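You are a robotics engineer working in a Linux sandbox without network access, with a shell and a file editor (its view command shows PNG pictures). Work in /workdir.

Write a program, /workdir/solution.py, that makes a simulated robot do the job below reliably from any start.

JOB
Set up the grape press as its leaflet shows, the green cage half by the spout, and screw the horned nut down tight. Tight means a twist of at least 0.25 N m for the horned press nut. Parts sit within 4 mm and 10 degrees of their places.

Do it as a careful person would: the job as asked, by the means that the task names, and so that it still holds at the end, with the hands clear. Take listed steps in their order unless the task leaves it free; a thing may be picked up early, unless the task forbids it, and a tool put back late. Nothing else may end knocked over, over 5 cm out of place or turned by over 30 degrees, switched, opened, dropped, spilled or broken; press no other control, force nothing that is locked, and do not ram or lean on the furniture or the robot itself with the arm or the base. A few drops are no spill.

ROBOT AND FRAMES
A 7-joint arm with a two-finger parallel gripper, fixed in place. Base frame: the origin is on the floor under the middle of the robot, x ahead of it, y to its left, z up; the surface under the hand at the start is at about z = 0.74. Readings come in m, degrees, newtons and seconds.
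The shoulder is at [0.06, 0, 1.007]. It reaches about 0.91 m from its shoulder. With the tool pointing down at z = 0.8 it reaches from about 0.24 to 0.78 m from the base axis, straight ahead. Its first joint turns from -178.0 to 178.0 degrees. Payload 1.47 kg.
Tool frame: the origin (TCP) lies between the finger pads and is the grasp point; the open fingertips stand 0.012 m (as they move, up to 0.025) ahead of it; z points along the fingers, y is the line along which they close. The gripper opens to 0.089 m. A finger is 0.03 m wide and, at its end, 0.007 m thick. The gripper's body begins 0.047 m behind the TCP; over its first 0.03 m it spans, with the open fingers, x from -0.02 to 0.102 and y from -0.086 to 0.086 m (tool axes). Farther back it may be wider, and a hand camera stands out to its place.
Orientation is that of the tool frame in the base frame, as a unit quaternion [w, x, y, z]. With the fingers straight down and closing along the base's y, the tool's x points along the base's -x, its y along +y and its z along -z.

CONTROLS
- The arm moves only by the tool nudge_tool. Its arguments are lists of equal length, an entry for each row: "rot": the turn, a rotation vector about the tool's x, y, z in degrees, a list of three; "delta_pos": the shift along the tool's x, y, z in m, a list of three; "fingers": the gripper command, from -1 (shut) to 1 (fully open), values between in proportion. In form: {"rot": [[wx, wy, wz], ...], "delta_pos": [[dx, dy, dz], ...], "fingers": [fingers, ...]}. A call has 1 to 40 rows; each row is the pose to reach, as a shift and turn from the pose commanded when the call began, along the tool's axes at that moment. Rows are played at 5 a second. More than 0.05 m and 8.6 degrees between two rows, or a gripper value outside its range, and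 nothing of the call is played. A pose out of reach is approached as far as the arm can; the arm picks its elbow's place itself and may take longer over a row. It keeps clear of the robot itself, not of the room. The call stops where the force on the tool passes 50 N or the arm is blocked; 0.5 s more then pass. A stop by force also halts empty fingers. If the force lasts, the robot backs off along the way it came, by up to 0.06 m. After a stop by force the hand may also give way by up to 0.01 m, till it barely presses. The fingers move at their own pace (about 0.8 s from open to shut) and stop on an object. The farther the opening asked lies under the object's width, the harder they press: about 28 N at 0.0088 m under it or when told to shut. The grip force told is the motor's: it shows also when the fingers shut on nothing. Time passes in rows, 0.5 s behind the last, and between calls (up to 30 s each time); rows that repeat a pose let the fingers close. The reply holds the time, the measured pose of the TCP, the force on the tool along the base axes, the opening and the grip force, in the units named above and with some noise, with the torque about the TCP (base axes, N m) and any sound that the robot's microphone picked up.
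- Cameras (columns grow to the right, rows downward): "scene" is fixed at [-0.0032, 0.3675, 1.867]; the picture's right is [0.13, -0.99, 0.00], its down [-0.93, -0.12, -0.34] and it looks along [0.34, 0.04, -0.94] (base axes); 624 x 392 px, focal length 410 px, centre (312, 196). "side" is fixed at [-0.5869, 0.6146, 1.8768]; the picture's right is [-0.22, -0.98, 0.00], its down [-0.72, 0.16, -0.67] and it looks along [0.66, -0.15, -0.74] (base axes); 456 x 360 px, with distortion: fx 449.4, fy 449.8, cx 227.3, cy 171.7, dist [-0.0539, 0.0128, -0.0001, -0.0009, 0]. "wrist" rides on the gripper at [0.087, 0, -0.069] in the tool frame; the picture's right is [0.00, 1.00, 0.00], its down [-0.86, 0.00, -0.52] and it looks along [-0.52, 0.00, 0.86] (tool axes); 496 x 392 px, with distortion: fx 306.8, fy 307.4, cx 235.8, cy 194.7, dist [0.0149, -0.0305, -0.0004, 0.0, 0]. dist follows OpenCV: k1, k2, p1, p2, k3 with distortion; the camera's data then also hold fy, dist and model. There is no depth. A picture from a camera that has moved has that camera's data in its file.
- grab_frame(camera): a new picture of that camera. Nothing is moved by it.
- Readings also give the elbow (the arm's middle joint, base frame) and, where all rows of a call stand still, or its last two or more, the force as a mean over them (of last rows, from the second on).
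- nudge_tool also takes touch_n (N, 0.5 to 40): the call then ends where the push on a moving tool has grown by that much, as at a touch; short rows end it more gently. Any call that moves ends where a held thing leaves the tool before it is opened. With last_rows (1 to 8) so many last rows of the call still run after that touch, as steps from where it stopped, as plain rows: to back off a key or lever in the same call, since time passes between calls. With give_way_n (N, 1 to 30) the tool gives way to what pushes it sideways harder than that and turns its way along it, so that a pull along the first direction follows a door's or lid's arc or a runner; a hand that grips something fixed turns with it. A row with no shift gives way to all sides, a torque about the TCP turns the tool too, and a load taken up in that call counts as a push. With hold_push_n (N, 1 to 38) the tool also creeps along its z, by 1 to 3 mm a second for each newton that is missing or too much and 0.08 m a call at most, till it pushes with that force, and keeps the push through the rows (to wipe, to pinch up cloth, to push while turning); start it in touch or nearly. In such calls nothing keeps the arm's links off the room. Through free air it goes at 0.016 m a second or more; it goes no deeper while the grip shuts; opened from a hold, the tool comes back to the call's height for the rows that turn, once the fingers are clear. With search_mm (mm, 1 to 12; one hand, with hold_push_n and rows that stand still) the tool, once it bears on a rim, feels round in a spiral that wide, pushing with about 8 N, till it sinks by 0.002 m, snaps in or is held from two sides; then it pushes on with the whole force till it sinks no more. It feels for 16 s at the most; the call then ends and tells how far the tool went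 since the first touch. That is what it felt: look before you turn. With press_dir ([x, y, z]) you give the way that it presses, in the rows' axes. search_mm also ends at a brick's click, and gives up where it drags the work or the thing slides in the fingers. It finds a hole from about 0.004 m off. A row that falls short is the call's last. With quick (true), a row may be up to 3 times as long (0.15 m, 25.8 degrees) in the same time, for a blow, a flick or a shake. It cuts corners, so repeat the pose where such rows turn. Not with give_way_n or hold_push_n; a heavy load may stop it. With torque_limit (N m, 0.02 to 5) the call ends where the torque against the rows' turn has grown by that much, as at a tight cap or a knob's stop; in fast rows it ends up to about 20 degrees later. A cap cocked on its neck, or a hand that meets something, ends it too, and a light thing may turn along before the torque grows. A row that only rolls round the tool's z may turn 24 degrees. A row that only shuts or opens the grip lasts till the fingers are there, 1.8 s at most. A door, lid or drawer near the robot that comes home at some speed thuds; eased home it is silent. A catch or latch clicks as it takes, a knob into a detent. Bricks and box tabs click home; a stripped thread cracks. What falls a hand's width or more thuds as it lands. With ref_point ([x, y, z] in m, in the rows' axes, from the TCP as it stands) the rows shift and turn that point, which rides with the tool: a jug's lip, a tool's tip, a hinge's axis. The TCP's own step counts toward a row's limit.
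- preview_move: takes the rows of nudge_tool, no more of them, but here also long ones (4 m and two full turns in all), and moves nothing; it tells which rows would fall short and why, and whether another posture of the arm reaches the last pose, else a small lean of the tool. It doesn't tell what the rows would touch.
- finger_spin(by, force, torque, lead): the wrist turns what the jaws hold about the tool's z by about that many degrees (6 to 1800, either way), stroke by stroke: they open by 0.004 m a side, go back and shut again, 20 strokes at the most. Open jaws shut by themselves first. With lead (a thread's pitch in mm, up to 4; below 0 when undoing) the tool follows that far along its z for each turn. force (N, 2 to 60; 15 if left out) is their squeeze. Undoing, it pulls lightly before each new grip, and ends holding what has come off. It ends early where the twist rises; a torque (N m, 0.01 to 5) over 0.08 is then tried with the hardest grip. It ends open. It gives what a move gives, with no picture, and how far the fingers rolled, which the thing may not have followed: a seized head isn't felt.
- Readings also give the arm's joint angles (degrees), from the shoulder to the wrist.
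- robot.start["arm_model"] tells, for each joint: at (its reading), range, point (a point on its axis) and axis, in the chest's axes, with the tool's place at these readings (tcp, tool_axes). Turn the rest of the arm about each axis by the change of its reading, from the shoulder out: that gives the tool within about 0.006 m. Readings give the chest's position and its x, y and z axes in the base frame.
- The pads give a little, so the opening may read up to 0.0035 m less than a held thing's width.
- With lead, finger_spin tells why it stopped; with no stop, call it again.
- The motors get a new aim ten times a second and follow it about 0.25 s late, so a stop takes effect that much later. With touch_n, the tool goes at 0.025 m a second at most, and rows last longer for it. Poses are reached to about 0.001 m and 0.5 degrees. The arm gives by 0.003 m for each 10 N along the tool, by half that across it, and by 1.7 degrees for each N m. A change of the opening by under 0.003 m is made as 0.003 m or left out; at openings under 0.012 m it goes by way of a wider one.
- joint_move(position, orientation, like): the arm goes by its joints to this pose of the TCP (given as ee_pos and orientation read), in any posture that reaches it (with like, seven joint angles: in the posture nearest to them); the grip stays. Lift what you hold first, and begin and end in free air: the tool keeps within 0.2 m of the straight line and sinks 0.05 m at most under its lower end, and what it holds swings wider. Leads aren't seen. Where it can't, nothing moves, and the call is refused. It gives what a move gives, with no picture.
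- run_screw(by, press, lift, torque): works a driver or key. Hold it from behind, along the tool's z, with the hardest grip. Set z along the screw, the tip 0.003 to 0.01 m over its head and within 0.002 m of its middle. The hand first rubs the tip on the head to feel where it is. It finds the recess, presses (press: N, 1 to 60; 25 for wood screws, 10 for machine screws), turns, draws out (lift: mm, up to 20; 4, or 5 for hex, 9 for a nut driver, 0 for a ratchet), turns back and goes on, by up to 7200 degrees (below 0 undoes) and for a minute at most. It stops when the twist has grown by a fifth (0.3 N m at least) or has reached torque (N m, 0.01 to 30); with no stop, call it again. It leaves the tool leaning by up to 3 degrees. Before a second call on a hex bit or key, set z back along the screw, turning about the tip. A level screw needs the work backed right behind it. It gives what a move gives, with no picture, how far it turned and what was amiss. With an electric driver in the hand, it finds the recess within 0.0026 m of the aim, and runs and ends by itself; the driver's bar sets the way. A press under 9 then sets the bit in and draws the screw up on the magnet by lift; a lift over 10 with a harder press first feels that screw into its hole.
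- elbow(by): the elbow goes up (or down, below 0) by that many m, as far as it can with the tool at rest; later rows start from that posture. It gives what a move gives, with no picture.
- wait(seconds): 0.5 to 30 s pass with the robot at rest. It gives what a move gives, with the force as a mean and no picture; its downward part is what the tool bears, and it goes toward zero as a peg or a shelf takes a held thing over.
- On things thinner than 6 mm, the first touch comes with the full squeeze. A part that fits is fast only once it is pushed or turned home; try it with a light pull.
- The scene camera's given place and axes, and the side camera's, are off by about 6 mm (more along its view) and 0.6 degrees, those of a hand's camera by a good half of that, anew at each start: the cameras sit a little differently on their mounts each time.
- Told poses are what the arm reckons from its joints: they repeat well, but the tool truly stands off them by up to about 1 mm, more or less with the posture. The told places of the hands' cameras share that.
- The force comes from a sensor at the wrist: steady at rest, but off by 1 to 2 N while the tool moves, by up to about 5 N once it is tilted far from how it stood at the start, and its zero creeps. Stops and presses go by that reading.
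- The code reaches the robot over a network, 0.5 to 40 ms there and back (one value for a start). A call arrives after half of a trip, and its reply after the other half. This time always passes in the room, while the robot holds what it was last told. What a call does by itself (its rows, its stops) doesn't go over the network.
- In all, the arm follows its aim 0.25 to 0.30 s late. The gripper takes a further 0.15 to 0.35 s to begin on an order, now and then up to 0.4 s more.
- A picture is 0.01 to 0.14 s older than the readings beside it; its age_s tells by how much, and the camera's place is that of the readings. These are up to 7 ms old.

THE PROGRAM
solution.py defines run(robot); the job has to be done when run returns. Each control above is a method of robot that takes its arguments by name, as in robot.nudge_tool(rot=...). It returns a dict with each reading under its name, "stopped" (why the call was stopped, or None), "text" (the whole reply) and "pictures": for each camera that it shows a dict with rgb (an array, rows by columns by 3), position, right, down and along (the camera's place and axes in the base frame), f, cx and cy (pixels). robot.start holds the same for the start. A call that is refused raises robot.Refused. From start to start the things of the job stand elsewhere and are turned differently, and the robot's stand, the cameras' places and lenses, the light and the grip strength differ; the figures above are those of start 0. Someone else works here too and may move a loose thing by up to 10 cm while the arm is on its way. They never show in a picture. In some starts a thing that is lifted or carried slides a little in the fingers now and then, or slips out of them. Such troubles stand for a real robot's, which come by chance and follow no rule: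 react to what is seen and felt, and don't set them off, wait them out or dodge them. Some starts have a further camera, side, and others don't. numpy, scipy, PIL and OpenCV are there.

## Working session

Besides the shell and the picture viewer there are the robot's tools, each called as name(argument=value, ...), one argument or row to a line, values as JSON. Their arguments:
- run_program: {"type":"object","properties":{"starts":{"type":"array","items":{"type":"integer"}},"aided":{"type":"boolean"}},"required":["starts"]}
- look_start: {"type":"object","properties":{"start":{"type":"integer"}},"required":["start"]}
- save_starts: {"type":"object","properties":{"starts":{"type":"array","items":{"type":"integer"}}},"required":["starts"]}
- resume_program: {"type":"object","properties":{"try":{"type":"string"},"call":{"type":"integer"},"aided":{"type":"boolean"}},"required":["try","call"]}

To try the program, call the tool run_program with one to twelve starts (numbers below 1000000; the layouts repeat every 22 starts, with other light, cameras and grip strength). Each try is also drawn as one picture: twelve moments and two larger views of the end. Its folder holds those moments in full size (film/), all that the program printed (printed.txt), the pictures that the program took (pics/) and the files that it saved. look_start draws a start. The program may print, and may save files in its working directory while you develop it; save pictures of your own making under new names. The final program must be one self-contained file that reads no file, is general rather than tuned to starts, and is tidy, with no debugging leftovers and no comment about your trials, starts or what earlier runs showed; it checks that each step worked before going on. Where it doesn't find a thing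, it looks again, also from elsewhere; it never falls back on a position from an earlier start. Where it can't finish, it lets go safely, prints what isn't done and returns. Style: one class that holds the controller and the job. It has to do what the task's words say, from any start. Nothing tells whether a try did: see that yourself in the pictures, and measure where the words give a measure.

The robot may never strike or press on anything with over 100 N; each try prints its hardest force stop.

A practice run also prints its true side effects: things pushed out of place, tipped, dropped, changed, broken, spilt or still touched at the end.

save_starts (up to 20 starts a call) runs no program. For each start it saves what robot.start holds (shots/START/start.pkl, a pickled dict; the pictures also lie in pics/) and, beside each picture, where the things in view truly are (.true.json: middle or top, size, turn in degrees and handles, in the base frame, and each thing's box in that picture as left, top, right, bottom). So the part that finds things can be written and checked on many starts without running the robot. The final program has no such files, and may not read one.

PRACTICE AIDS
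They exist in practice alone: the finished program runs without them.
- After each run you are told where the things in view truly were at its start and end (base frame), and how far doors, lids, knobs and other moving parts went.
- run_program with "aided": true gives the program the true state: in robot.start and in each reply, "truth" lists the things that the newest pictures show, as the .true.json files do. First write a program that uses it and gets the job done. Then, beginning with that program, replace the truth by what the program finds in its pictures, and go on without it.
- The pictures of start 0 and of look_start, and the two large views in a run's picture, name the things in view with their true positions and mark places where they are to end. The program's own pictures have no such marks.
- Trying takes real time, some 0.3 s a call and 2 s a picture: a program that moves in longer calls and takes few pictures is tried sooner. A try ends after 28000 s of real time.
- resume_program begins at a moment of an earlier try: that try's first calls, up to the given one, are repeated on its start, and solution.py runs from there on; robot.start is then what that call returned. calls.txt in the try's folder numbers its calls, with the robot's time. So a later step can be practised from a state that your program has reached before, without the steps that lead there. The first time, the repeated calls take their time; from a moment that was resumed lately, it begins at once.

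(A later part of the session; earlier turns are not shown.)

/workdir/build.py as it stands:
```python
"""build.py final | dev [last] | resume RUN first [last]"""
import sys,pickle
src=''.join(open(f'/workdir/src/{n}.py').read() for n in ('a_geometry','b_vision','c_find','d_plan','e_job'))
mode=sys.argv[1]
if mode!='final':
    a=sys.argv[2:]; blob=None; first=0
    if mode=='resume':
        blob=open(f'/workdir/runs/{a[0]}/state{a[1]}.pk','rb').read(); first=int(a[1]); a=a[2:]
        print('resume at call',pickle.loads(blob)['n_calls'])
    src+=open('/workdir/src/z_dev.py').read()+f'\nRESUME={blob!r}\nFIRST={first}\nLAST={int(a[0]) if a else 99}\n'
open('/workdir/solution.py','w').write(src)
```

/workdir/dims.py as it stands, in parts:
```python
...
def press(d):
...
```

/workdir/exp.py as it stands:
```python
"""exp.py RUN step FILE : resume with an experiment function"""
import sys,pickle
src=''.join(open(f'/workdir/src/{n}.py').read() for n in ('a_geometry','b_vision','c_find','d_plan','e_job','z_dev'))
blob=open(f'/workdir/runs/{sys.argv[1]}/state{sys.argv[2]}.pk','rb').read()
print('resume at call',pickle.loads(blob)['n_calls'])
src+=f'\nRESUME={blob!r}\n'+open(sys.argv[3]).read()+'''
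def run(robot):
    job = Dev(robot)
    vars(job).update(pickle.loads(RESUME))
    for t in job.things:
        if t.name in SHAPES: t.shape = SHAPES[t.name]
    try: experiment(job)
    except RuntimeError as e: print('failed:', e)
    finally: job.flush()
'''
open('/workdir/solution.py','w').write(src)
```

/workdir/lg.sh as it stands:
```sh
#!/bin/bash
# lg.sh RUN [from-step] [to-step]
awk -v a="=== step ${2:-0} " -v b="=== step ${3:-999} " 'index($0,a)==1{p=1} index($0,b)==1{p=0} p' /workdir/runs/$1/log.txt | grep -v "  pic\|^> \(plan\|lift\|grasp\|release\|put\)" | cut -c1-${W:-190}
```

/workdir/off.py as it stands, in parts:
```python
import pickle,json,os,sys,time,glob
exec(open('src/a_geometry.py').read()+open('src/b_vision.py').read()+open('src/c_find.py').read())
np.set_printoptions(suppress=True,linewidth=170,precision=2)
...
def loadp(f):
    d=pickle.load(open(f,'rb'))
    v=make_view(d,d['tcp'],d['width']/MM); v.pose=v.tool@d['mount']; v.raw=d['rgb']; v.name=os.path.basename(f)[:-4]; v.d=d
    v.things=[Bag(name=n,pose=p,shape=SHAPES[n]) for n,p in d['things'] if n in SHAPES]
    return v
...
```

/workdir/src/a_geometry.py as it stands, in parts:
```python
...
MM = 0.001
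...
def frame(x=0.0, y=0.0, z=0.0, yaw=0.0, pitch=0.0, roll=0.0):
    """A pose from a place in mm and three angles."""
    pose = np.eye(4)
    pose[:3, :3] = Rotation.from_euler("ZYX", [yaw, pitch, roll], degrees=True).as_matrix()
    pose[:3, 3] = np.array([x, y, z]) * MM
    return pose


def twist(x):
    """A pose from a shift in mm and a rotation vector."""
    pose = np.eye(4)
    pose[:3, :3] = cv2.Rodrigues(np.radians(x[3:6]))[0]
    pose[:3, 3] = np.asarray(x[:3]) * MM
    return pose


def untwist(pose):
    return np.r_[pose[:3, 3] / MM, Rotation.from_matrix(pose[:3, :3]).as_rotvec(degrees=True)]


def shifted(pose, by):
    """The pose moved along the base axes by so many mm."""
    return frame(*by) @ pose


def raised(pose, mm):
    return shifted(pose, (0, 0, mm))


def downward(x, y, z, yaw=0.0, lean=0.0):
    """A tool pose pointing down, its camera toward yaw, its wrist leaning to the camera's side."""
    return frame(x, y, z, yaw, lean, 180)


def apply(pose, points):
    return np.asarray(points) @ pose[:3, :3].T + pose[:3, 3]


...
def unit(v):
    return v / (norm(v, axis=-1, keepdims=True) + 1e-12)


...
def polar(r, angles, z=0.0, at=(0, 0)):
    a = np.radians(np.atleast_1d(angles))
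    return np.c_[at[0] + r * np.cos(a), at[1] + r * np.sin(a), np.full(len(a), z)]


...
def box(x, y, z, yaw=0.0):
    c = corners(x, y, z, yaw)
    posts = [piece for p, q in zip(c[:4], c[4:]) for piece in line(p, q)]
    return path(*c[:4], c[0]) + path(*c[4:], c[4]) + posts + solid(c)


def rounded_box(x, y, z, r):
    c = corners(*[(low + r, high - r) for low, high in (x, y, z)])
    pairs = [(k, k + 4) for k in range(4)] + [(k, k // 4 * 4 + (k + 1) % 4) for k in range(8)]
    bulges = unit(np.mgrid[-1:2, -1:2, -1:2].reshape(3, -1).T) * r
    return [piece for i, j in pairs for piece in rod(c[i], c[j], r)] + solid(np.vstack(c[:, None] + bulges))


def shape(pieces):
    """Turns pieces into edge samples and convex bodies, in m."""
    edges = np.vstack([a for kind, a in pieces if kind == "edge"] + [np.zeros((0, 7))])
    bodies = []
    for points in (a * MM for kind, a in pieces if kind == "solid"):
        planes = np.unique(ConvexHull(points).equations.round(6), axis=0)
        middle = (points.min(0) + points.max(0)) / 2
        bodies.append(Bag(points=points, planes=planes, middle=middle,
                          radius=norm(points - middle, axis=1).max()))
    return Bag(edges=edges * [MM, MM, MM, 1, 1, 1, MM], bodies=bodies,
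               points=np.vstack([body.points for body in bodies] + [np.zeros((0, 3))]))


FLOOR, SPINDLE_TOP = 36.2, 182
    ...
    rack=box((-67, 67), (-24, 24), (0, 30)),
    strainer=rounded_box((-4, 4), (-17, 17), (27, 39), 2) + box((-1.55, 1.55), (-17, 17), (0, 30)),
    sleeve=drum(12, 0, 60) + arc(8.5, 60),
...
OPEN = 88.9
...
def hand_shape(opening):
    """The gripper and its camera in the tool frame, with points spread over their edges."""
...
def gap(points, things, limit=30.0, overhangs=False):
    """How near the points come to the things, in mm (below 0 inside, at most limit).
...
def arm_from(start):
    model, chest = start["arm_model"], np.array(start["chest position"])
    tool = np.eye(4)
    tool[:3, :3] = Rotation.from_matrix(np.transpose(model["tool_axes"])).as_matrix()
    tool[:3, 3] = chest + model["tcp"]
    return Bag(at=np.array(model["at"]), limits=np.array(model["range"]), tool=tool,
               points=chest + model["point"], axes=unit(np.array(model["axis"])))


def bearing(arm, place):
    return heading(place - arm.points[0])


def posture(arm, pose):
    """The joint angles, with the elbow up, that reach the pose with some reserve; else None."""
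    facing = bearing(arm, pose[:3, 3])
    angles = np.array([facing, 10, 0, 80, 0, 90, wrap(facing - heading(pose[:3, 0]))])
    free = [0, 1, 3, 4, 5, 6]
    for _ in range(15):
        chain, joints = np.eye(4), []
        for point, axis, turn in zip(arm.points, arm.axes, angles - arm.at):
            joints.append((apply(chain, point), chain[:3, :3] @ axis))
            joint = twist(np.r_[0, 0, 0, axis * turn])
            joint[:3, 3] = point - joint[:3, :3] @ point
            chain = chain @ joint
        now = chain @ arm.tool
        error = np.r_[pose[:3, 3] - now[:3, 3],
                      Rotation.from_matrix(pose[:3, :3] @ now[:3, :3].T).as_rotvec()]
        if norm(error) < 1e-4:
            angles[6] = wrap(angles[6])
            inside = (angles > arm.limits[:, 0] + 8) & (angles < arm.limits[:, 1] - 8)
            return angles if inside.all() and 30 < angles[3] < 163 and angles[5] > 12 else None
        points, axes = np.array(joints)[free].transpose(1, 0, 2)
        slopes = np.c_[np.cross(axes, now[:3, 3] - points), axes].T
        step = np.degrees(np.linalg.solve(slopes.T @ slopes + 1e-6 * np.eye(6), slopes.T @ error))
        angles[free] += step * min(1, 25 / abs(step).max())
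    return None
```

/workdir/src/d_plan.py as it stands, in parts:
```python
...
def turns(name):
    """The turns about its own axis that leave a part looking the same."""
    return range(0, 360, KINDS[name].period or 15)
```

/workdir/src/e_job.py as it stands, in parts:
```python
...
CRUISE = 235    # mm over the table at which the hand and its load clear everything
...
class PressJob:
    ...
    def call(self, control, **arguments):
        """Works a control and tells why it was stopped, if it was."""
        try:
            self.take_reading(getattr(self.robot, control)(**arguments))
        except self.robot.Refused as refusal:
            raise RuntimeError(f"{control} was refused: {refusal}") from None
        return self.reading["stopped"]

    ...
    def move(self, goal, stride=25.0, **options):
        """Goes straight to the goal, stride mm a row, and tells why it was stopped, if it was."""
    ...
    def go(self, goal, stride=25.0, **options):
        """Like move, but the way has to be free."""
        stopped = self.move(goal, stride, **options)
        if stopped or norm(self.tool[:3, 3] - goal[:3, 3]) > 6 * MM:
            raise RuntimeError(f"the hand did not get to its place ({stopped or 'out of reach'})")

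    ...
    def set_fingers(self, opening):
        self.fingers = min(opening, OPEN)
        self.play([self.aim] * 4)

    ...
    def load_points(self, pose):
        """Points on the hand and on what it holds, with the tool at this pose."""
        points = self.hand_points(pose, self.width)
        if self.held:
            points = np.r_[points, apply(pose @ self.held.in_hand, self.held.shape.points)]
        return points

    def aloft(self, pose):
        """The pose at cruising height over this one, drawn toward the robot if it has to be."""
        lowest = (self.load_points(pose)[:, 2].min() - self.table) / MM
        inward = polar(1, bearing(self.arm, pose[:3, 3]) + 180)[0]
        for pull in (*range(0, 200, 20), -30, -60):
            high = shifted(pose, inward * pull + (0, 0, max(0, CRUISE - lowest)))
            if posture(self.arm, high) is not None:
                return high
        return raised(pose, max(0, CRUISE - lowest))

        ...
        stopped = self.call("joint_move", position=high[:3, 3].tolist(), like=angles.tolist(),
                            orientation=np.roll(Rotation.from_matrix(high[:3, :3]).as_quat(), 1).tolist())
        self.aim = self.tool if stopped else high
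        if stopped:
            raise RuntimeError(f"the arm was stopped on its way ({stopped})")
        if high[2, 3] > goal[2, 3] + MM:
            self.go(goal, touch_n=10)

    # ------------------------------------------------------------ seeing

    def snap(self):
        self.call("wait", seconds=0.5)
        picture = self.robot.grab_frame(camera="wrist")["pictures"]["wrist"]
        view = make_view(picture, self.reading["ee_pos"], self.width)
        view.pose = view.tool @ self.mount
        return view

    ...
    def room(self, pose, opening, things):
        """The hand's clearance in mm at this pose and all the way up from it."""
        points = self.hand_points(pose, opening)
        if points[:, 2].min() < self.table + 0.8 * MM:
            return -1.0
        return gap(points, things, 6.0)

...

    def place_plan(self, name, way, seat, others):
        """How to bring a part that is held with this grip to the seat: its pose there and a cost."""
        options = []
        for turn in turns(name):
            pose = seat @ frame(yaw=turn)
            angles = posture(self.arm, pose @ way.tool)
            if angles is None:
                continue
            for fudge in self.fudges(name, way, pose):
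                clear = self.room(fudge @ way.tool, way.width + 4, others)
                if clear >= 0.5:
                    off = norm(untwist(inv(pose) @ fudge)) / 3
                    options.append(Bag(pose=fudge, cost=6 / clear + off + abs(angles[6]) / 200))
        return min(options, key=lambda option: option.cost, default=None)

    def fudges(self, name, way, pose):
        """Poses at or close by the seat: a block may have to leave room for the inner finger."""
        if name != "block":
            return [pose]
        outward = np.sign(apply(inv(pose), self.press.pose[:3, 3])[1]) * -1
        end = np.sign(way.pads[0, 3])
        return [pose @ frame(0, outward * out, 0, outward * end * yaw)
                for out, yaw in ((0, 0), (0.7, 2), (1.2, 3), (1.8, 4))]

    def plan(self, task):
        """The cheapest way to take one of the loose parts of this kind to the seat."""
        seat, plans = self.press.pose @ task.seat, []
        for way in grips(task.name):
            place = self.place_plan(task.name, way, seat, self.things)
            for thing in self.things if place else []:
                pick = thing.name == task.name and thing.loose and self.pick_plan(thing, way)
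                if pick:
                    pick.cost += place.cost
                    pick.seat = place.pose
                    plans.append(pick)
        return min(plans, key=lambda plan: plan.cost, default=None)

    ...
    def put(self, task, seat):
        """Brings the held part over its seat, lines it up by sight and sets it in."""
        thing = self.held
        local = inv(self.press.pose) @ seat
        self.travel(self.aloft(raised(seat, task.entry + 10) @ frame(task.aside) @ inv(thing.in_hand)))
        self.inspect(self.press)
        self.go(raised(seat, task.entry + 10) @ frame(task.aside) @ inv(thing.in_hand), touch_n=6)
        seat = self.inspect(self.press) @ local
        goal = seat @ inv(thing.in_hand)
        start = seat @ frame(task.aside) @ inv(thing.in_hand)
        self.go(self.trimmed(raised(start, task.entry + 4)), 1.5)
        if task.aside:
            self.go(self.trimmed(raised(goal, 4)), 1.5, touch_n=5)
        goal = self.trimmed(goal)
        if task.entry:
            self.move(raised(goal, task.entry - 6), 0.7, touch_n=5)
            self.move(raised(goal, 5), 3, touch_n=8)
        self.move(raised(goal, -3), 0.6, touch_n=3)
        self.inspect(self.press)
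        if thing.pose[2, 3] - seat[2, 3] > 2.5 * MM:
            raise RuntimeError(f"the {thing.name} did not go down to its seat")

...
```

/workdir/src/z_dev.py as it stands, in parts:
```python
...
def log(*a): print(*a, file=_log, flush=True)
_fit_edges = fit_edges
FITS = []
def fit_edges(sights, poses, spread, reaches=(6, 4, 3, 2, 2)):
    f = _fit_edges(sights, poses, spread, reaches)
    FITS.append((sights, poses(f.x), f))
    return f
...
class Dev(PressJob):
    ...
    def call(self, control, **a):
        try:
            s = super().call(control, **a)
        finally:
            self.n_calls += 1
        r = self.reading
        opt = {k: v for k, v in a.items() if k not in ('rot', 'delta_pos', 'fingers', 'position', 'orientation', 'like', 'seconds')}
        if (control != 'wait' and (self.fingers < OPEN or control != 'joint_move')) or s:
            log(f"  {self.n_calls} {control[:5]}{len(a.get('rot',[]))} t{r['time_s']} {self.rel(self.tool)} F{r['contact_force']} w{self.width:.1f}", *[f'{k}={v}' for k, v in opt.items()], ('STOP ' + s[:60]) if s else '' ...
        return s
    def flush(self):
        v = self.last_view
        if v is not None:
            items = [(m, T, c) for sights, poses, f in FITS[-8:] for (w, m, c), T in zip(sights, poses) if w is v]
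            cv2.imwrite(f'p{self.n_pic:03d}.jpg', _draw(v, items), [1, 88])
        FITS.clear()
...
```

View /workdir/v/a.png

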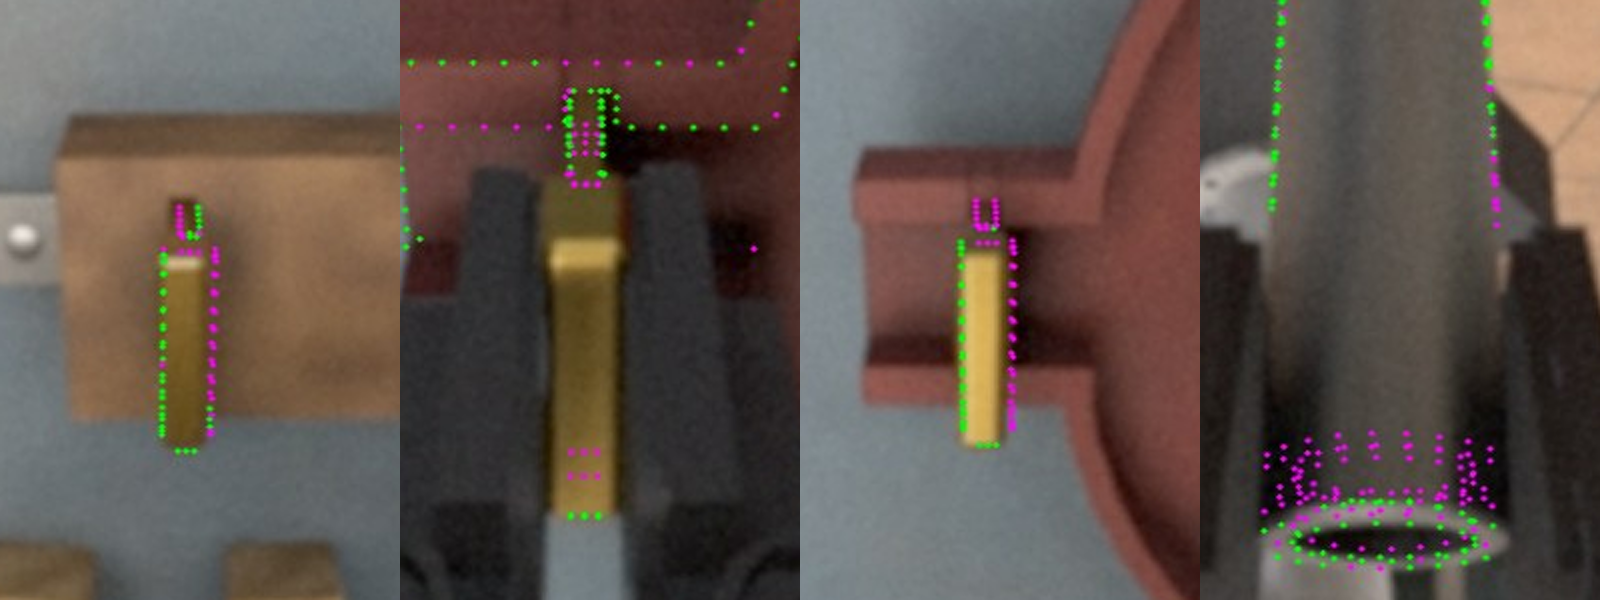

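```bash
cd /workdir && python3 - <<'E'
exec(open('/workdir/off.py').read())
V=[loadp(f) for f in ('runs/011_start7/p015.pkl','runs/013_start0/p015.pkl','runs/013_start0/p019.pkl','runs/011_start7/p016.pkl','runs/013_start0/p016.pkl','runs/013_start0/p017.pkl')]
def model(p): return shape(box((-p[1],p[1]),(-p[3],p[3]),(p[0],p[4]))+box((-p[2],p[2]),(-17,17),(0,p[0])))
def ev(p,show=False):
    m=model(p); out=[]
    for i,v in enumerate(V):
        back=inv(v.pose)
        cov=[(t.shape,back@t.pose) for t in v.things if t.name!='strainer']
        if i<3: T=[t for t in v.things if t.name=='strainer'][0].pose; sp=[2,2,.3,1,1,1]
        else: T=v.tool@v.d['held'][1]; sp=[.5,1,1,1,1,1]
        f=fit_edges([(v,m,cov)],lambda x:[back@T@twist(x)],sp,(6,4,3,2,2))
        out.append(f.mean)
        if show: print(f.x,f.mean)
    return np.mean(out)
p=[27,3.3,1.55,17,38.5]
for it in range(2):
  for i,vals in enumerate(([26,27,28,29],[2.8,3,3.2,3.4,3.6,3.8],[1.4,1.55,1.7],[16,16.5,17],[38,38.5,39])):
    sc=[ev(p[:i]+[a]+p[i+1:]) for a in vals]; print(i,np.round(sc,2)); p[i]=vals[int(np.argmax(sc))]
print(p); ev(p,True)
E
```

```text
0 [0.56 0.54 0.56 0.59]
1 [0.64 0.63 0.6  0.57 0.57 0.55]
2 [0.61 0.64 0.61]
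3 [0.66 0.65 0.64]
4 [0.63 0.66 0.66]
0 [0.66 0.64 0.65 0.66]
1 [0.66 0.63 0.6  0.57 0.56 0.54]
2 [0.64 0.66 0.63]
3 [0.66 0.65 0.62]
4 [0.63 0.66 0.66]
[29, 2.8, 1.55, 16, 39]
[ 1.02 -0.36  0.    0.11  0.19 -0.11] 0.5642232298851013
[-0.68 -0.3   0.    0.07 -0.07 -0.12] 0.43510764837265015
[-0.14  0.48 -0.   -0.13 -0.02 -0.13] 0.7884405255317688
[-0.02  0.4  -0.49  0.36  0.11 -0.23] 0.786014199256897
[-0.09 -0.22 -0.16  0.51  0.18 -0.1 ] 0.7572765946388245
[ 0.08 -0.03 -0.17  0.43 -0.17  0.07] 0.6320778727531433
```

```bash
cd /workdir && python3 - <<'E'
s=open('src/a_geometry.py').read()
s=s[:s.index('def rounded_box')]+s[s.index('def shape(pieces)'):]
s=s.replace("rounded_box((-4, 4), (-17, 17), (27, 39), 2) + box((-1.55, 1.55), (-17, 17), (0, 30))","box((-2.9, 2.9), (-16.2, 16.2), (28, 39)) + box((-1.55, 1.55), (-17, 17), (0, 28))")
open('src/a_geometry.py','w').write(s)
s=open('src/e_job.py').read()
old=s[s.index('    def place_plan'):s.index('    def fudges')]
new='''    def place_plan(self, task, way, seat):
        """How to bring a part that is held with this grip to the seat: its pose there and a cost."""
        options = []
        for turn in turns(task.name):
            pose = seat @ frame(yaw=turn)
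            angles = posture(self.arm, pose @ way.tool)
            if angles is None or posture(self.arm, raised(pose, task.entry + 25) @ way.tool) is None:
                continue
            for fudge in self.fudges(task.name, way, pose):
                clear = self.room(fudge @ way.tool, way.width + 4, self.things)
                if clear >= 0.5:
                    off = norm(untwist(inv(pose) @ fudge)) / 3
                    options.append(Bag(pose=fudge, cost=6 / clear + off + abs(angles[6]) / 200))
        return min(options, key=lambda option: option.cost, default=None)

'''
s=s.replace(old,new)
s=s.replace("place = self.place_plan(task.name, way, seat, self.things)","place = self.place_plan(task, way, seat)")
open('src/e_job.py','w').write(s)
s=open('src/a_geometry.py').read()
s=s.replace('''def posture(arm, pose):
    """The joint angles, with the elbow up, that reach the pose with some reserve; else None."""
''','''def posture(arm, pose):
    """The joint angles, with the elbow up, that reach the pose with some reserve; else None."""
    key = (pose.round(4) + 0.0).tobytes()
    if key not in arm.known:
        arm.known[key] = solve_posture(arm, pose)
    return arm.known[key]


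def solve_posture(arm, pose):
''').replace('''axes=unit(np.array(model["axis"])))''','''axes=unit(np.array(model["axis"])), known={})''')
open('src/a_geometry.py','w').write(s)
s=open('src/z_dev.py').read()
s=s.replace('''            items = [(m, T, c) for sights, poses, f in FITS[-8:] for (w, m, c), T in zip(sights, poses) if w is v]
''','''            items = [(m, T, c, f.mean) for sights, poses, f in FITS[-30:] for (w, m, c), T in zip(sights, poses) if w is v]
            items = [a[:3] for a in items if not any(b[0] is a[0] and b[3] > a[3] and norm(b[1][:3,3] - a[1][:3,3]) < .012 for b in items)]
''')
open('src/z_dev.py','w').write(s)
E
python3 build.py resume 013_start0 1 16
```

```text
resume at call 73
```

resume_program(
  try="013_start0",
  call=73,
)

```text
start 0: the program ran to its end; ended at 258 s after 52 calls; force stops 0; side effects: wj moon0 is still touched; picture: runs/014_start0/film.png
truly, at the start (base frame, m): black-banded cage half middle [0.285, 0.693, 0.781], turned -76.0 degrees; green-banded cage half middle [0.151, 0.603, 0.781], turned -45.0 degrees; half-moon board middle [0.539, 0.393, 0.756], turned -65.0 degrees; half-moon board middle [0.719, 0.216, 0.756], turned -58.0 degrees; press block middle [0.436, 0.305, 0.752], turned 73.0 degrees; press block middle [0.489, 0.25, 0.752], turned 43.0 degrees; press block middle [0.544, 0.226, 0.752], turned 39.0 degrees; press block middle [0.564, 0.179, 0.752], turned 48.0 degrees; press block middle [0.606, 0.136, 0.752], turned 39.0 degrees; press block middle [0.666, 0.088, 0.752], turned 68.0 degrees; spindle sleeve middle [0.263, 0.254, 0.77], turned -52.0 degrees; red pressure plate middle [0.11, 0.519, 0.75], turned -48.0 degrees; brass thrust ring middle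 [0.198, 0.416, 0.744], turned -34.0 degrees; cage pin middle [0.428, 0.144, 0.779], turned -45.0 degrees; cage pin middle [0.459, 0.114, 0.779], turned -45.0 degrees; brass spout strainer middle [0.495, 0.078, 0.775], turned 45.0 degrees
truly, at the end (base frame, m): black-banded cage half middle [0.285, 0.693, 0.781], turned -76.0 degrees; green-banded cage half middle [0.151, 0.603, 0.781], turned -45.0 degrees; half-moon board middle [0.394, 0.462, 0.929], turned -45.0 degrees; half-moon board middle [0.719, 0.216, 0.756], turned -58.0 degrees; press block middle [0.436, 0.305, 0.752], turned 73.0 degrees; press block middle [0.489, 0.25, 0.752], turned 43.0 degrees; press block middle [0.544, 0.226, 0.752], turned 39.0 degrees; press block middle [0.564, 0.179, 0.752], turned 48.0 degrees; press block middle [0.606, 0.136, 0.752], turned 39.0 degrees; press block middle [0.666, 0.088, 0.752], turned 68.0 degrees; spindle sleeve middle [0.376, 0.446, 0.806], turned -37.0 degrees; red pressure plate middle [0.11, 0.519, 0.75], turned -48.0 degrees; brass thrust ring middle [0.198, 0.416, 0.744], turned -34.0 degrees; cage pin middle [0.428, 0.144, 0.779], turned -45.0 degrees; cage pin middle [0.459, 0.114, 0.779], turned -45.0 degrees; brass spout strainer middle [0.291, 0.362, 0.795], turned -45.0 degrees
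failed: the hand did not get to its place (stopped in row 4: the force on the tool changed by as much as was asked; the commanded pose now lies on the row's line, as far along as the tool got)
```

```bash
cd /workdir && ./lg.sh 014_start0 1 | awk 'NR>14'; ls runs/014_start0/film
```

```text
  86 nudge2 t186.6 [205.3 61.2 154.3|149.9 27.9 -180.0] F[-0.1, 0.4, -1.6] w24.2 
  87 nudge6 t188.3 [204.8 61.3 297.2|149.9 28.0 -179.9] F[-0.1, 0.3, -1.7] w24.2 
  88 joint0 t190.5 [9.1 5.6 297.3|165.1 27.9 -179.8] F[-0.3, 0.2, -1.1] w24.2 
  fits [0.73 0.38 0.31 0.29] press 0.85 n293 [-0.1   0.07 -0.1   0.    0.    0.  ] inhand [-0.4  0.1 -0.6 -0.1 -0.1  0.1] -> held [20.0 3.0 235.9|149.9 -0.0 0.1]
  91 nudge2 t194.1 [-11.0 2.8 253.3|164.9 27.9 -179.8] F[-0.1, 0.2, -1.2] w24.2 touch_n=6 
  fits [0.7  0.38 0.34 0.29] press 0.85 n408 [-0.15 -0.02 -0.12  0.    0.    0.  ] inhand [-0.4 -0.  -0.5 -0.1  0.   0.1] -> held [-0.2 -0.3 191.9|149.9 -0.1 0.1]
  94 nudge5 t196.8 [-11.0 2.5 247.5|164.9 27.9 -179.8] F[-0.1, 0.4, -1.3] w24.2 
  95 nudge15 t200.4 [-10.7 3.2 237.9|164.9 27.9 -179.8] F[-0.3, 0.1, -1.1] w24.2 touch_n=5 
  96 nudge40 t208.9 [-10.2 3.7 117.5|164.9 27.9 -179.8] F[-0.3, 0.6, -1.3] w24.2 touch_n=8 
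  97 nudge5 t210.5 [-10.5 3.8 102.6|164.9 27.9 -179.8] F[-0.1, 0.3, -1.5] w24.2 touch_n=8 
  98 nudge14 t213.6 [-10.8 3.3 97.9|164.9 27.9 -179.8] F[-0.3, 0.3, -0.3] w24.2 touch_n=3 STOP stopped in row 13: the force on the tool changed by as much 
  fits [0.57 0.46 0.39 0.36] press 0.74 n268 [-0.36  0.26 -0.    0.    0.    0.  ] inhand [-0.3 -0.  -0.4 -0.1  0.2  0. ] -> held [-0.4 0.3 36.1|149.9 -0.2 0.2]
  101 nudge4 t216.5 [-10.8 3.3 97.9|164.9 27.9 -179.8] F[-0.2, 0.4, -0.6] w35.9 
  102 nudge6 t218.3 [-10.5 3.3 123.3|164.9 27.9 -179.8] F[-0.2, 0.6, -0.8] w35.9 
  103 nudge3 t219.4 [-10.2 3.4 192.8|164.9 27.9 -179.8] F[0.0, 0.3, -0.8] w35.9 
  104 nudge4 t221.6 [-10.3 3.3 193.2|164.9 27.9 -179.8] F[0.0, 0.5, -0.8] w88.9 
  refit sleeve 0.78 n86 [ 0.45  0.43 -0.09  0.    0.    0.  ] -> [-0.7 0.2 36.1|149.9 0.0 0.0]
=== step 2 after call 106
> fit_in back board
  plan board [-46.8 140.9 -0.1|159.6 0.0 0.0] pads [42.   0.  29.5] [ 0. 16.] open 31.6 cost 2.6 seat [-0.0 -0.0 36.2|180.0 0.0 0.0]
  107 nudge3 t226.2 [-10.3 3.3 254.0|165.0 27.8 -179.7] F[-0.1, 0.4, -0.6] w88.9 
  109 nudge5 t232.6 [-89.5 157.1 138.2|159.7 16.0 180.0] F[-0.4, 0.5, -0.7] w88.9 touch_n=10 
  110 nudge4 t233.9 [-89.6 157.0 138.3|159.7 16.0 180.0] F[-0.3, 0.5, -0.7] w88.9 
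  refit board 0.71 n220 [-0.37 -0.47 -0.07  0.    0.    0.16] -> [-46.3 141.2 -0.2|159.8 0.0 0.0]
  113 nudge4 t237.3 [-89.6 157.0 138.3|159.7 16.0 180.0] F[-0.3, 0.4, -0.5] w31.2 
  114 nudge3 t240.5 [-89.2 156.8 73.1|159.7 16.0 180.0] F[0.2, 0.4, -0.8] w31.2 touch_n=6 
  115 nudge13 t243.7 [-89.5 157.2 43.6|159.7 16.0 180.0] F[0.0, 0.5, -0.7] w31.2 touch_n=5 
  116 nudge4 t245.4 [-89.6 157.3 43.6|159.7 16.0 180.0] F[0.0, 0.3, -0.6] w17.9 
  117 nudge2 t246.3 [-89.6 157.6 46.0|159.7 16.0 180.0] F[-0.1, 0.2, -1.6] w17.9 
  118 nudge2 t247.3 [-92.9 160.3 46.6|159.7 16.0 180.0] F[-0.2, 0.5, -1.4] w17.9 touch_n=6 
  119 nudge6 t249.1 [-93.0 160.5 90.9|159.7 16.1 -180.0] F[0.0, 0.3, -1.9] w17.9 
  120 nudge2 t250.0 [-92.3 160.5 136.8|159.7 16.0 180.0] F[0.0, 0.6, -1.8] w17.9 
  121 nudge6 t251.9 [-52.9 155.7 278.4|159.7 16.1 -180.0] F[0.2, 0.4, -1.8] w17.9 
  122 joint0 t253.1 [-30.9 2.6 278.9|179.9 16.1 179.9] F[0.2, 0.3, -1.5] w17.9 
  fits [0.68 0.67 0.17 0.19] press 0.89 n478 [-0.06 -0.28 -0.14  0.    0.    0.  ] inhand [-0.5  0.  -0.   0.1  0.3  0.1] -> held [16.3 3.1 235.1|179.8 -0.3 0.1]
  125 nudge8 t258.1 [-39.3 2.1 210.6|179.8 15.8 -179.9] F[1.9, 1.4, 0.6] w17.9 touch_n=6 STOP stopped in row 4: the force on the tool changed by as much a
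! put: the hand did not get to its place (stopped in row 4: the force on the tool changed by as much as was asked; the commanded pose now lies on the row's line, as far along as the tool got
! fit_in: the hand did not get to its place (stopped in row 4: the force on the tool changed by as much as was asked; the commanded pose now lies on the row's line, as far along as the tool 
00_0s.png
01_31s.png
02_49s.png
03_61s.png
04_101s.png
05_113s.png
06_137s.png
07_155s.png
08_174s.png
09_194s.png
10_234s.png
11_258s.png
```

View /workdir/runs/014_start0/film.png

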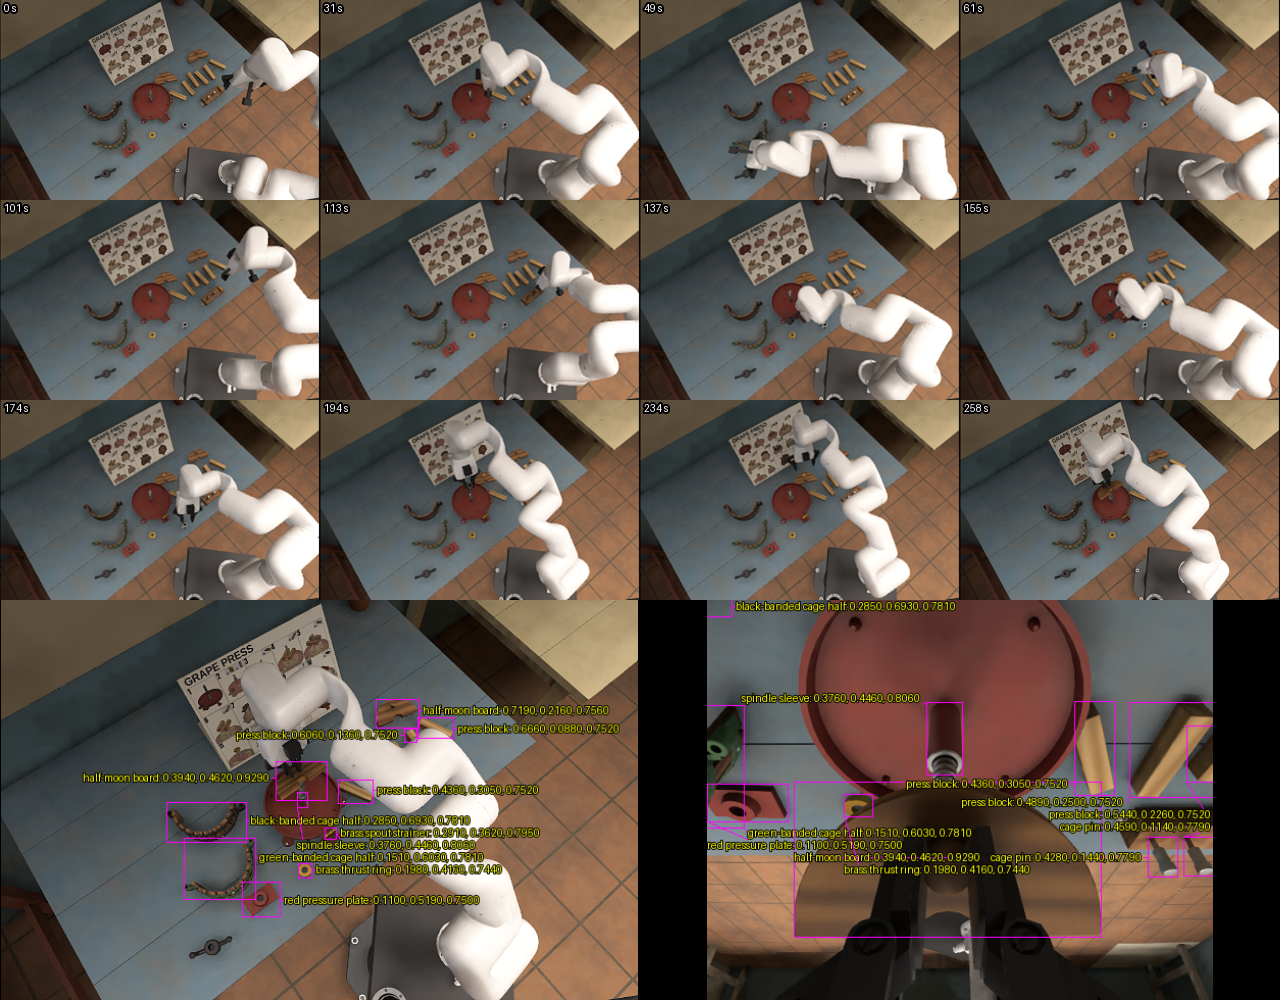

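```bash
cd /workdir && python3 - <<'E'
s=open('src/e_job.py').read()
old=s[s.index('    def aloft'):s.index('    # ------------------------------------------------------------ seeing')]
new='''    def ascent(self, pose):
        """The way from this pose to cruising height: straight up as far as the arm reaches, and
        from there drawn toward the robot. Gives the corner and the end of that way."""
        climb = max(0, CRUISE - (self.load_points(pose)[:, 2].min() - self.table) / MM)
        inward = polar(1, bearing(self.arm, pose[:3, 3]) + 180)[0]
        above = [raised(pose, mm) for mm in np.arange(climb, 0, -10)]
        drawn = [shifted(pose, inward * pull + (0, 0, climb)) for pull in (*range(0, 240, 20), -30, -60)]
        return [next((p for p in poses if posture(self.arm, p) is not None), pose)
                for poses in (above, drawn)]

    def follow(self, poses, **options):
        for pose in poses:
            if norm(pose[:3, 3] - self.aim[:3, 3]) > 3 * MM:
                self.go(pose, **options)

    def travel(self, goal):
        """Goes up, over at cruising height and feels its way down to the goal."""
        self.follow(self.ascent(self.aim))
        corner, high = self.ascent(goal)
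        angles = posture(self.arm, high)
        if angles is None:
            raise RuntimeError("a place is out of reach")
        turn = np.roll(Rotation.from_matrix(high[:3, :3]).as_quat(), 1)
        stopped = self.call("joint_move", position=high[:3, 3].tolist(), orientation=turn.tolist(),
                            like=angles.tolist())
        self.aim = self.tool if stopped else high
        if stopped:
            raise RuntimeError(f"the arm was stopped on its way ({stopped})")
        self.follow([corner, goal], touch_n=10)

'''
s=s.replace(old,new)
s=s.replace("posture(self.arm, raised(pose, task.entry + 25) @ way.tool) is None:","posture(self.arm, raised(pose, over) @ way.tool) is None:")
s=s.replace('''        options = []
        for turn in turns(task.name):''','''        options, over = [], max(25, SPINDLE_TOP + 22 - task.seat[2, 3] / MM)
        for turn in turns(task.name):''')
s=s.replace("self.travel(self.aloft(raised(seat, task.entry + 10) @ frame(task.aside) @ inv(thing.in_hand)))","self.travel(self.ascent(raised(seat, task.entry + 10) @ frame(task.aside) @ inv(thing.in_hand))[0])")
open('src/e_job.py','w').write(s)
s=open('src/z_dev.py').read()
s=s.replace('''        if (control != 'wait' and (self.fingers < OPEN or control != 'joint_move')) or s:''','''        if (control != 'wait' and (self.fingers < OPEN or control != 'joint_move') and (VERBOSE or norm(r['contact_force']) > 3.5 or abs(self.width - w0) > 1 and self.fingers == 0)) or s:''')
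s=s.replace('''        try:
            s = super().call''','''        w0 = self.width
        try:
            s = super().call''')
s=s.replace("FITS = []","FITS = []; VERBOSE = False")
open('src/z_dev.py','w').write(s)
E
python3 build.py resume 014_start0 2 16
```

```text
resume at call 106
```

resume_program(
  try="014_start0",
  call=106,
)

```text
start 0: the program ran to its end; ended at 325 s after 55 calls; force stops 0; side effects: wj moon1 is still touched; picture: runs/015_start0/film.png
truly, at the start (base frame, m): black-banded cage half middle [0.285, 0.693, 0.781], turned -76.0 degrees; green-banded cage half middle [0.151, 0.603, 0.781], turned -45.0 degrees; half-moon board middle [0.539, 0.393, 0.756], turned -65.0 degrees; half-moon board middle [0.719, 0.216, 0.756], turned -58.0 degrees; press block middle [0.436, 0.305, 0.752], turned 73.0 degrees; press block middle [0.489, 0.25, 0.752], turned 43.0 degrees; press block middle [0.544, 0.226, 0.752], turned 39.0 degrees; press block middle [0.564, 0.179, 0.752], turned 48.0 degrees; press block middle [0.606, 0.136, 0.752], turned 39.0 degrees; press block middle [0.666, 0.088, 0.752], turned 68.0 degrees; spindle sleeve middle [0.263, 0.254, 0.77], turned -52.0 degrees; red pressure plate middle [0.11, 0.519, 0.75], turned -48.0 degrees; brass thrust ring middle [0.198, 0.416, 0.744], turned -34.0 degrees; cage pin middle [0.428, 0.144, 0.779], turned -45.0 degrees; cage pin middle [0.459, 0.114, 0.779], turned -45.0 degrees; brass spout strainer middle [0.495, 0.078, 0.775], turned 45.0 degrees
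truly, at the end (base frame, m): black-banded cage half middle [0.285, 0.693, 0.781], turned -76.0 degrees; green-banded cage half middle [0.151, 0.603, 0.781], turned -45.0 degrees; half-moon board middle [0.399, 0.471, 0.793], turned -45.0 degrees; half-moon board middle [0.348, 0.419, 0.838], turned 134.0 degrees; press block middle [0.436, 0.305, 0.752], turned 73.0 degrees; press block middle [0.489, 0.25, 0.752], turned 43.0 degrees; press block middle [0.544, 0.226, 0.752], turned 39.0 degrees; press block middle [0.564, 0.179, 0.752], turned 48.0 degrees; press block middle [0.606, 0.136, 0.752], turned 39.0 degrees; press block middle [0.666, 0.088, 0.752], turned 68.0 degrees; spindle sleeve middle [0.376, 0.446, 0.806], turned -37.0 degrees; red pressure plate middle [0.11, 0.519, 0.75], turned -48.0 degrees; brass thrust ring middle [0.198, 0.416, 0.744], turned -34.0 degrees; cage pin middle [0.428, 0.144, 0.779], turned -45.0 degrees; cage pin middle [0.459, 0.114, 0.779], turned -45.0 degrees; brass spout strainer middle [0.291, 0.362, 0.795], turned -45.0 degrees
failed: the hand did not get to its place (stopped in row 7: the force on the tool changed by as much as was asked; the commanded pose now lies on the row's line, as far along as the tool got)
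```

```bash
cd /workdir && ./lg.sh 015_start0 2; ls runs/015_start0/p*.jpg | tail -1; python3 - <<'E'
import cv2,glob
f=sorted(glob.glob('/workdir/runs/015_start0/film/*'))[-1]
print(f, cv2.imread(f).shape)
im=cv2.imread('/workdir/runs/015_start0/film.png'); cv2.imwrite('/workdir/v/a.png',im[600:])
E
```

```text
=== step 2 after call 106
> fit_in back board
  plan board [-46.8 140.9 -0.1|159.6 0.0 0.0] pads [42.   0.  29.5] [ 0. 16.] open 31.6 cost 2.6 seat [-0.0 -0.0 36.2|180.0 0.0 0.0]
  refit board 0.73 n220 [-0.42 -0.36 -0.09  0.    0.    0.22] -> [-46.3 141.1 -0.2|159.9 0.0 0.0]
  117 nudge4 t246.1 [-90.2 157.2 43.6|159.9 16.0 -179.9] F[0.1, 0.4, -0.5] w17.9 
  fits [0.69 0.69 0.17 0.18] press 0.89 n450 [-0.01  0.08 -0.21  0.    0.    0.  ] inhand [-1.   0.1  0.2 -0.1  0.3  0.2] -> held [-3.5 0.3 225.0|179.9 -0.4 -0.1]
  fits [0.59 0.59 0.1  0.16] press 0.73 n441 [0.39 0.1  0.21 0.   0.   0.  ] inhand [-0.9  0.   0.3 -0.   0.3  0.1] -> held [-3.7 -0.5 46.2|180.0 0.0 0.3]
  133 nudge12 t272.4 [-46.8 -0.1 79.8|-179.9 16.4 -179.8] F[0.0, 0.5, -0.2] w17.9 touch_n=3 STOP stopped in row 12: the force on the tool changed by as much 
  fits [0.56 0.56 0.1  0.16] press 0.68 n401 [0.37 0.23 0.39 0.   0.   0.  ] inhand [-0.9  0.   0.3 -0.1  0.2  0.1] -> held [0.4 -0.2 36.2|180.0 0.1 0.1]
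  refit board 0.63 n220 [ 0.6   0.16 -0.26  0.    0.    0.18] -> [-0.3 -0.3 35.9|-179.9 0.0 0.0]
=== step 3 after call 141
> fit_in front board
  plan board [-47.4 398.2 -0.0|167.1 0.0 0.0] pads [42.   0.  29.5] [-105.  -20.] open 31.6 cost 4.8 seat [-0.0 -0.0 36.2|0.0 0.0 0.0]
  refit board 0.75 n162 [-0.67  0.07  0.02  0.    0.   -0.15] -> [-46.7 398.0 -0.0|167.0 0.0 0.0]
  152 nudge4 t305.9 [-90.1 402.9 43.8|62.2 -20.0 -179.9] F[0.3, 0.5, -0.7] w17.9 
  fits [0.49 0.49 0.44 0.23] press 0.77 n488 [-0.16 -0.08 -0.03  0.    0.    0.  ] inhand [-0.6 -0.2  0.3 -0.1 -0.2  1.3] -> held [4.5 0.8 233.8|-1.2 -0.5 -0.1]
  161 nudge8 t325.2 [47.2 5.0 126.2|-104.0 -20.1 179.6] F[-0.7, -1.2, -1.0] w17.5 touch_n=6 STOP stopped in row 7: the force on the tool changed by as much a
! put: the hand did not get to its place (stopped in row 7: the force on the tool changed by as much as was asked; the commanded pose now lies on the row's line, as far along as the tool got
! fit_in: the hand did not get to its place (stopped in row 7: the force on the tool changed by as much as was asked; the commanded pose now lies on the row's line, as far along as the tool 
runs/015_start0/p031.jpg
/workdir/runs/015_start0/film/11_325s.png (400, 640, 3)
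```

View /workdir/v/a.png

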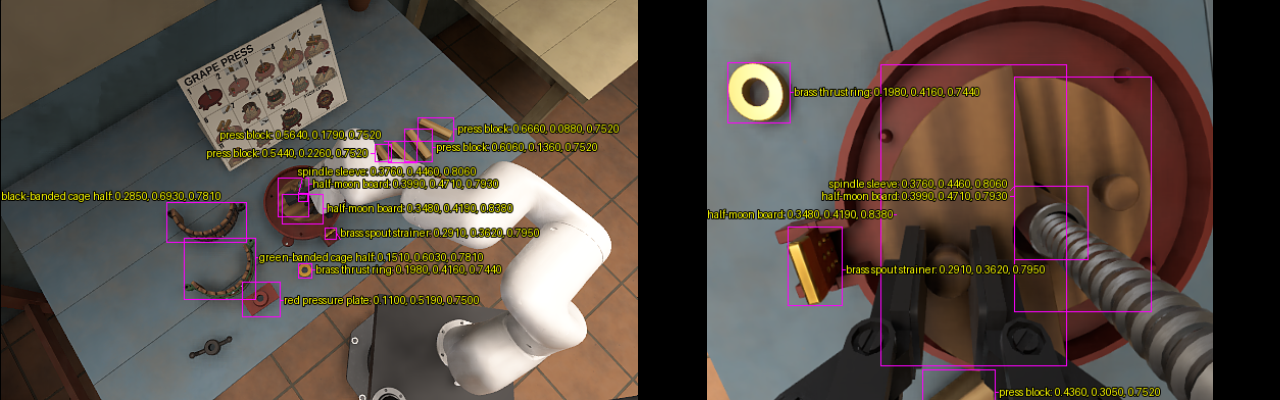

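```bash
cd /workdir && cat > x2.py <<'E'
def experiment(j):
    P=j.press.pose
    j.aim=j.tool
    j.travel(P@downward(0,0,230,0))
    j.set_fingers(18)
    for x in (-68,-58,-46,-38,-30,-24,0,24,30,38,46,60,75,95,118):
        row=[]
        for y in (0,26,36,46,56,66):
            if x==0 and y<26: row.append('  .'); continue
            top=P@downward(-x,y,205,0)
            j.go(top,40)
            j.go(raised(top,-25) if abs(x)>24 or y>30 else top)
            s=j.move(P@downward(-x,y,60,0),3,touch_n=3)
            z=(j.tool[2,3]-j.table)/MM
            pts=apply(j.tool,hand_shape(18).points); 
            row.append(f'{z-182:5.0f}({gap(pts,[j.press],30,True):3.0f})' if s else '    -     ')
            j.go(top,40)
        log('EXP',f'{x:4d}',*row)
E
python3 exp.py 014_start0 2 x2.py
```

```text
resume at call 106
```

resume_program(
  try="014_start0",
  call=106,
)

```text
start 0: the program ran to its end; ended at 224 s after 1 calls; force stops 0; side effects: none; picture: runs/016_start0/film.png
truly, at the start (base frame, m): black-banded cage half middle [0.285, 0.693, 0.781], turned -76.0 degrees; green-banded cage half middle [0.151, 0.603, 0.781], turned -45.0 degrees; half-moon board middle [0.539, 0.393, 0.756], turned -65.0 degrees; half-moon board middle [0.719, 0.216, 0.756], turned -58.0 degrees; press block middle [0.436, 0.305, 0.752], turned 73.0 degrees; press block middle [0.489, 0.25, 0.752], turned 43.0 degrees; press block middle [0.544, 0.226, 0.752], turned 39.0 degrees; press block middle [0.564, 0.179, 0.752], turned 48.0 degrees; press block middle [0.606, 0.136, 0.752], turned 39.0 degrees; press block middle [0.666, 0.088, 0.752], turned 68.0 degrees; spindle sleeve middle [0.263, 0.254, 0.77], turned -52.0 degrees; red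 pressure plate middle [0.11, 0.519, 0.75], turned -48.0 degrees; brass thrust ring middle [0.198, 0.416, 0.744], turned -34.0 degrees; cage pin middle [0.428, 0.144, 0.779], turned -45.0 degrees; cage pin middle [0.459, 0.114, 0.779], turned -45.0 degrees; brass spout strainer middle [0.495, 0.078, 0.775], turned 45.0 degrees
truly, at the end (base frame, m): black-banded cage half middle [0.285, 0.693, 0.781], turned -76.0 degrees; green-banded cage half middle [0.151, 0.603, 0.781], turned -45.0 degrees; half-moon board middle [0.539, 0.393, 0.756], turned -65.0 degrees; half-moon board middle [0.719, 0.216, 0.756], turned -58.0 degrees; press block middle [0.436, 0.305, 0.752], turned 73.0 degrees; press block middle [0.489, 0.25, 0.752], turned 43.0 degrees; press block middle [0.544, 0.226, 0.752], turned 39.0 degrees; press block middle [0.564, 0.179, 0.752], turned 48.0 degrees; press block middle [0.606, 0.136, 0.752], turned 39.0 degrees; press block middle [0.666, 0.088, 0.752], turned 68.0 degrees; spindle sleeve middle [0.376, 0.446, 0.806], turned -37.0 degrees; red pressure plate middle [0.11, 0.519, 0.75], turned -48.0 degrees; brass thrust ring middle [0.198, 0.416, 0.744], turned -34.0 degrees; cage pin middle [0.428, 0.144, 0.779], turned -45.0 degrees; cage pin middle [0.459, 0.114, 0.779], turned -45.0 degrees; brass spout strainer middle [0.291, 0.362, 0.795], turned -45.0 degrees
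failed: a place is out of reach
```

```bash
cd /workdir && sed -i 's/P=j.press.pose/P=j.press.pose@frame(yaw=180); log(j.arm.limits)/' x2.py && python3 exp.py 014_start0 2 x2.py
```

```text
resume at call 106
```

resume_program(
  try="014_start0",
  call=106,
)

```text
start 0: the program ran to its end; ended at 1188 s after 394 calls; force stops 0; side effects: none; picture: runs/017_start0/film.png
truly, at the start (base frame, m): black-banded cage half middle [0.285, 0.693, 0.781], turned -76.0 degrees; green-banded cage half middle [0.151, 0.603, 0.781], turned -45.0 degrees; half-moon board middle [0.539, 0.393, 0.756], turned -65.0 degrees; half-moon board middle [0.719, 0.216, 0.756], turned -58.0 degrees; press block middle [0.436, 0.305, 0.752], turned 73.0 degrees; press block middle [0.489, 0.25, 0.752], turned 43.0 degrees; press block middle [0.544, 0.226, 0.752], turned 39.0 degrees; press block middle [0.564, 0.179, 0.752], turned 48.0 degrees; press block middle [0.606, 0.136, 0.752], turned 39.0 degrees; press block middle [0.666, 0.088, 0.752], turned 68.0 degrees; spindle sleeve middle [0.263, 0.254, 0.77], turned -52.0 degrees; red pressure plate middle [0.11, 0.519, 0.75], turned -48.0 degrees; brass thrust ring middle [0.198, 0.416, 0.744], turned -34.0 degrees; cage pin middle [0.428, 0.144, 0.779], turned -45.0 degrees; cage pin middle [0.459, 0.114, 0.779], turned -45.0 degrees; brass spout strainer middle [0.495, 0.078, 0.775], turned 45.0 degrees
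truly, at the end (base frame, m): black-banded cage half middle [0.285, 0.693, 0.781], turned -76.0 degrees; green-banded cage half middle [0.151, 0.603, 0.781], turned -45.0 degrees; half-moon board middle [0.539, 0.393, 0.756], turned -65.0 degrees; half-moon board middle [0.719, 0.216, 0.756], turned -58.0 degrees; press block middle [0.436, 0.305, 0.752], turned 73.0 degrees; press block middle [0.489, 0.25, 0.752], turned 43.0 degrees; press block middle [0.544, 0.226, 0.752], turned 39.0 degrees; press block middle [0.564, 0.179, 0.752], turned 48.0 degrees; press block middle [0.606, 0.136, 0.752], turned 39.0 degrees; press block middle [0.666, 0.088, 0.752], turned 68.0 degrees; spindle sleeve middle [0.376, 0.446, 0.806], turned -37.0 degrees; red pressure plate middle [0.11, 0.519, 0.75], turned -48.0 degrees; brass thrust ring middle [0.198, 0.416, 0.744], turned -34.0 degrees; cage pin middle [0.428, 0.144, 0.779], turned -45.0 degrees; cage pin middle [0.459, 0.114, 0.779], turned -45.0 degrees; brass spout strainer middle [0.29, 0.362, 0.796], turned -45.0 degrees
```

```bash
cd /workdir && grep -v "nudge\|joint" runs/017_start0/log.txt
```

```text
[[-175.  175.]
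 [-116.  118.]
 [-175.  175.]
 [  -3.  181.]
 [-175.  175.]
 [ -95.  178.]
 [-175.  175.]]
EXP  -68  -120(  0)  -120(  0)  -119(  2)  -105(  0)  -105(  0)  -105(  0)
EXP  -58   -82( -2)  -120(  0)  -120(  0)  -112(  5)  -105(  0)  -106(  0)
EXP  -46   -82( -2)  -120(  0)  -120(  0)  -120(  0)  -120(  0)  -105(  0)
EXP  -38   -82( -2)     -       -120(  0)  -120( -1)  -120(  0)  -116(  2)
EXP  -30   -78(  2)   -73(  2)   -83(  3)     -          -          -     
EXP  -24   -49( -1)   -51( -2)   -48( -1)   -57( -3)  -120( -0)  -120(  0)
EXP    0   .    18(  2)   -24( -0)   -32( -0)   -36(  2)   -47(  2)
EXP   24   -46(  1)   -47(  1)   -47(  1)   -49( -1)   -95(  0)     -     
EXP   30   -46(  2)   -47(  2)   -47(  2)   -54(  2)     -          -     
EXP   38   -80(  5)  -119(  1)  -120(  0)  -120( -2)  -120(  0)  -120(  0)
EXP   46  -106( -4)  -120(  1)  -120(  0)  -120(  0)  -120(  0)  -105(  0)
EXP   60   -97( -5)  -120(  0)  -120(  0)  -112(  3)  -105(  0)  -105(  0)
EXP   75   -75( -3)  -120( -3)  -105(  0)  -105(  0)  -105(  0)  -105(  0)
EXP   95   -66( -1)  -105( -4)  -105(  0)  -105(  0)  -105(  0)  -105(  0)
EXP  118   -81(  3)   -81(  3)   -89( 10)     -          -          -     
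```

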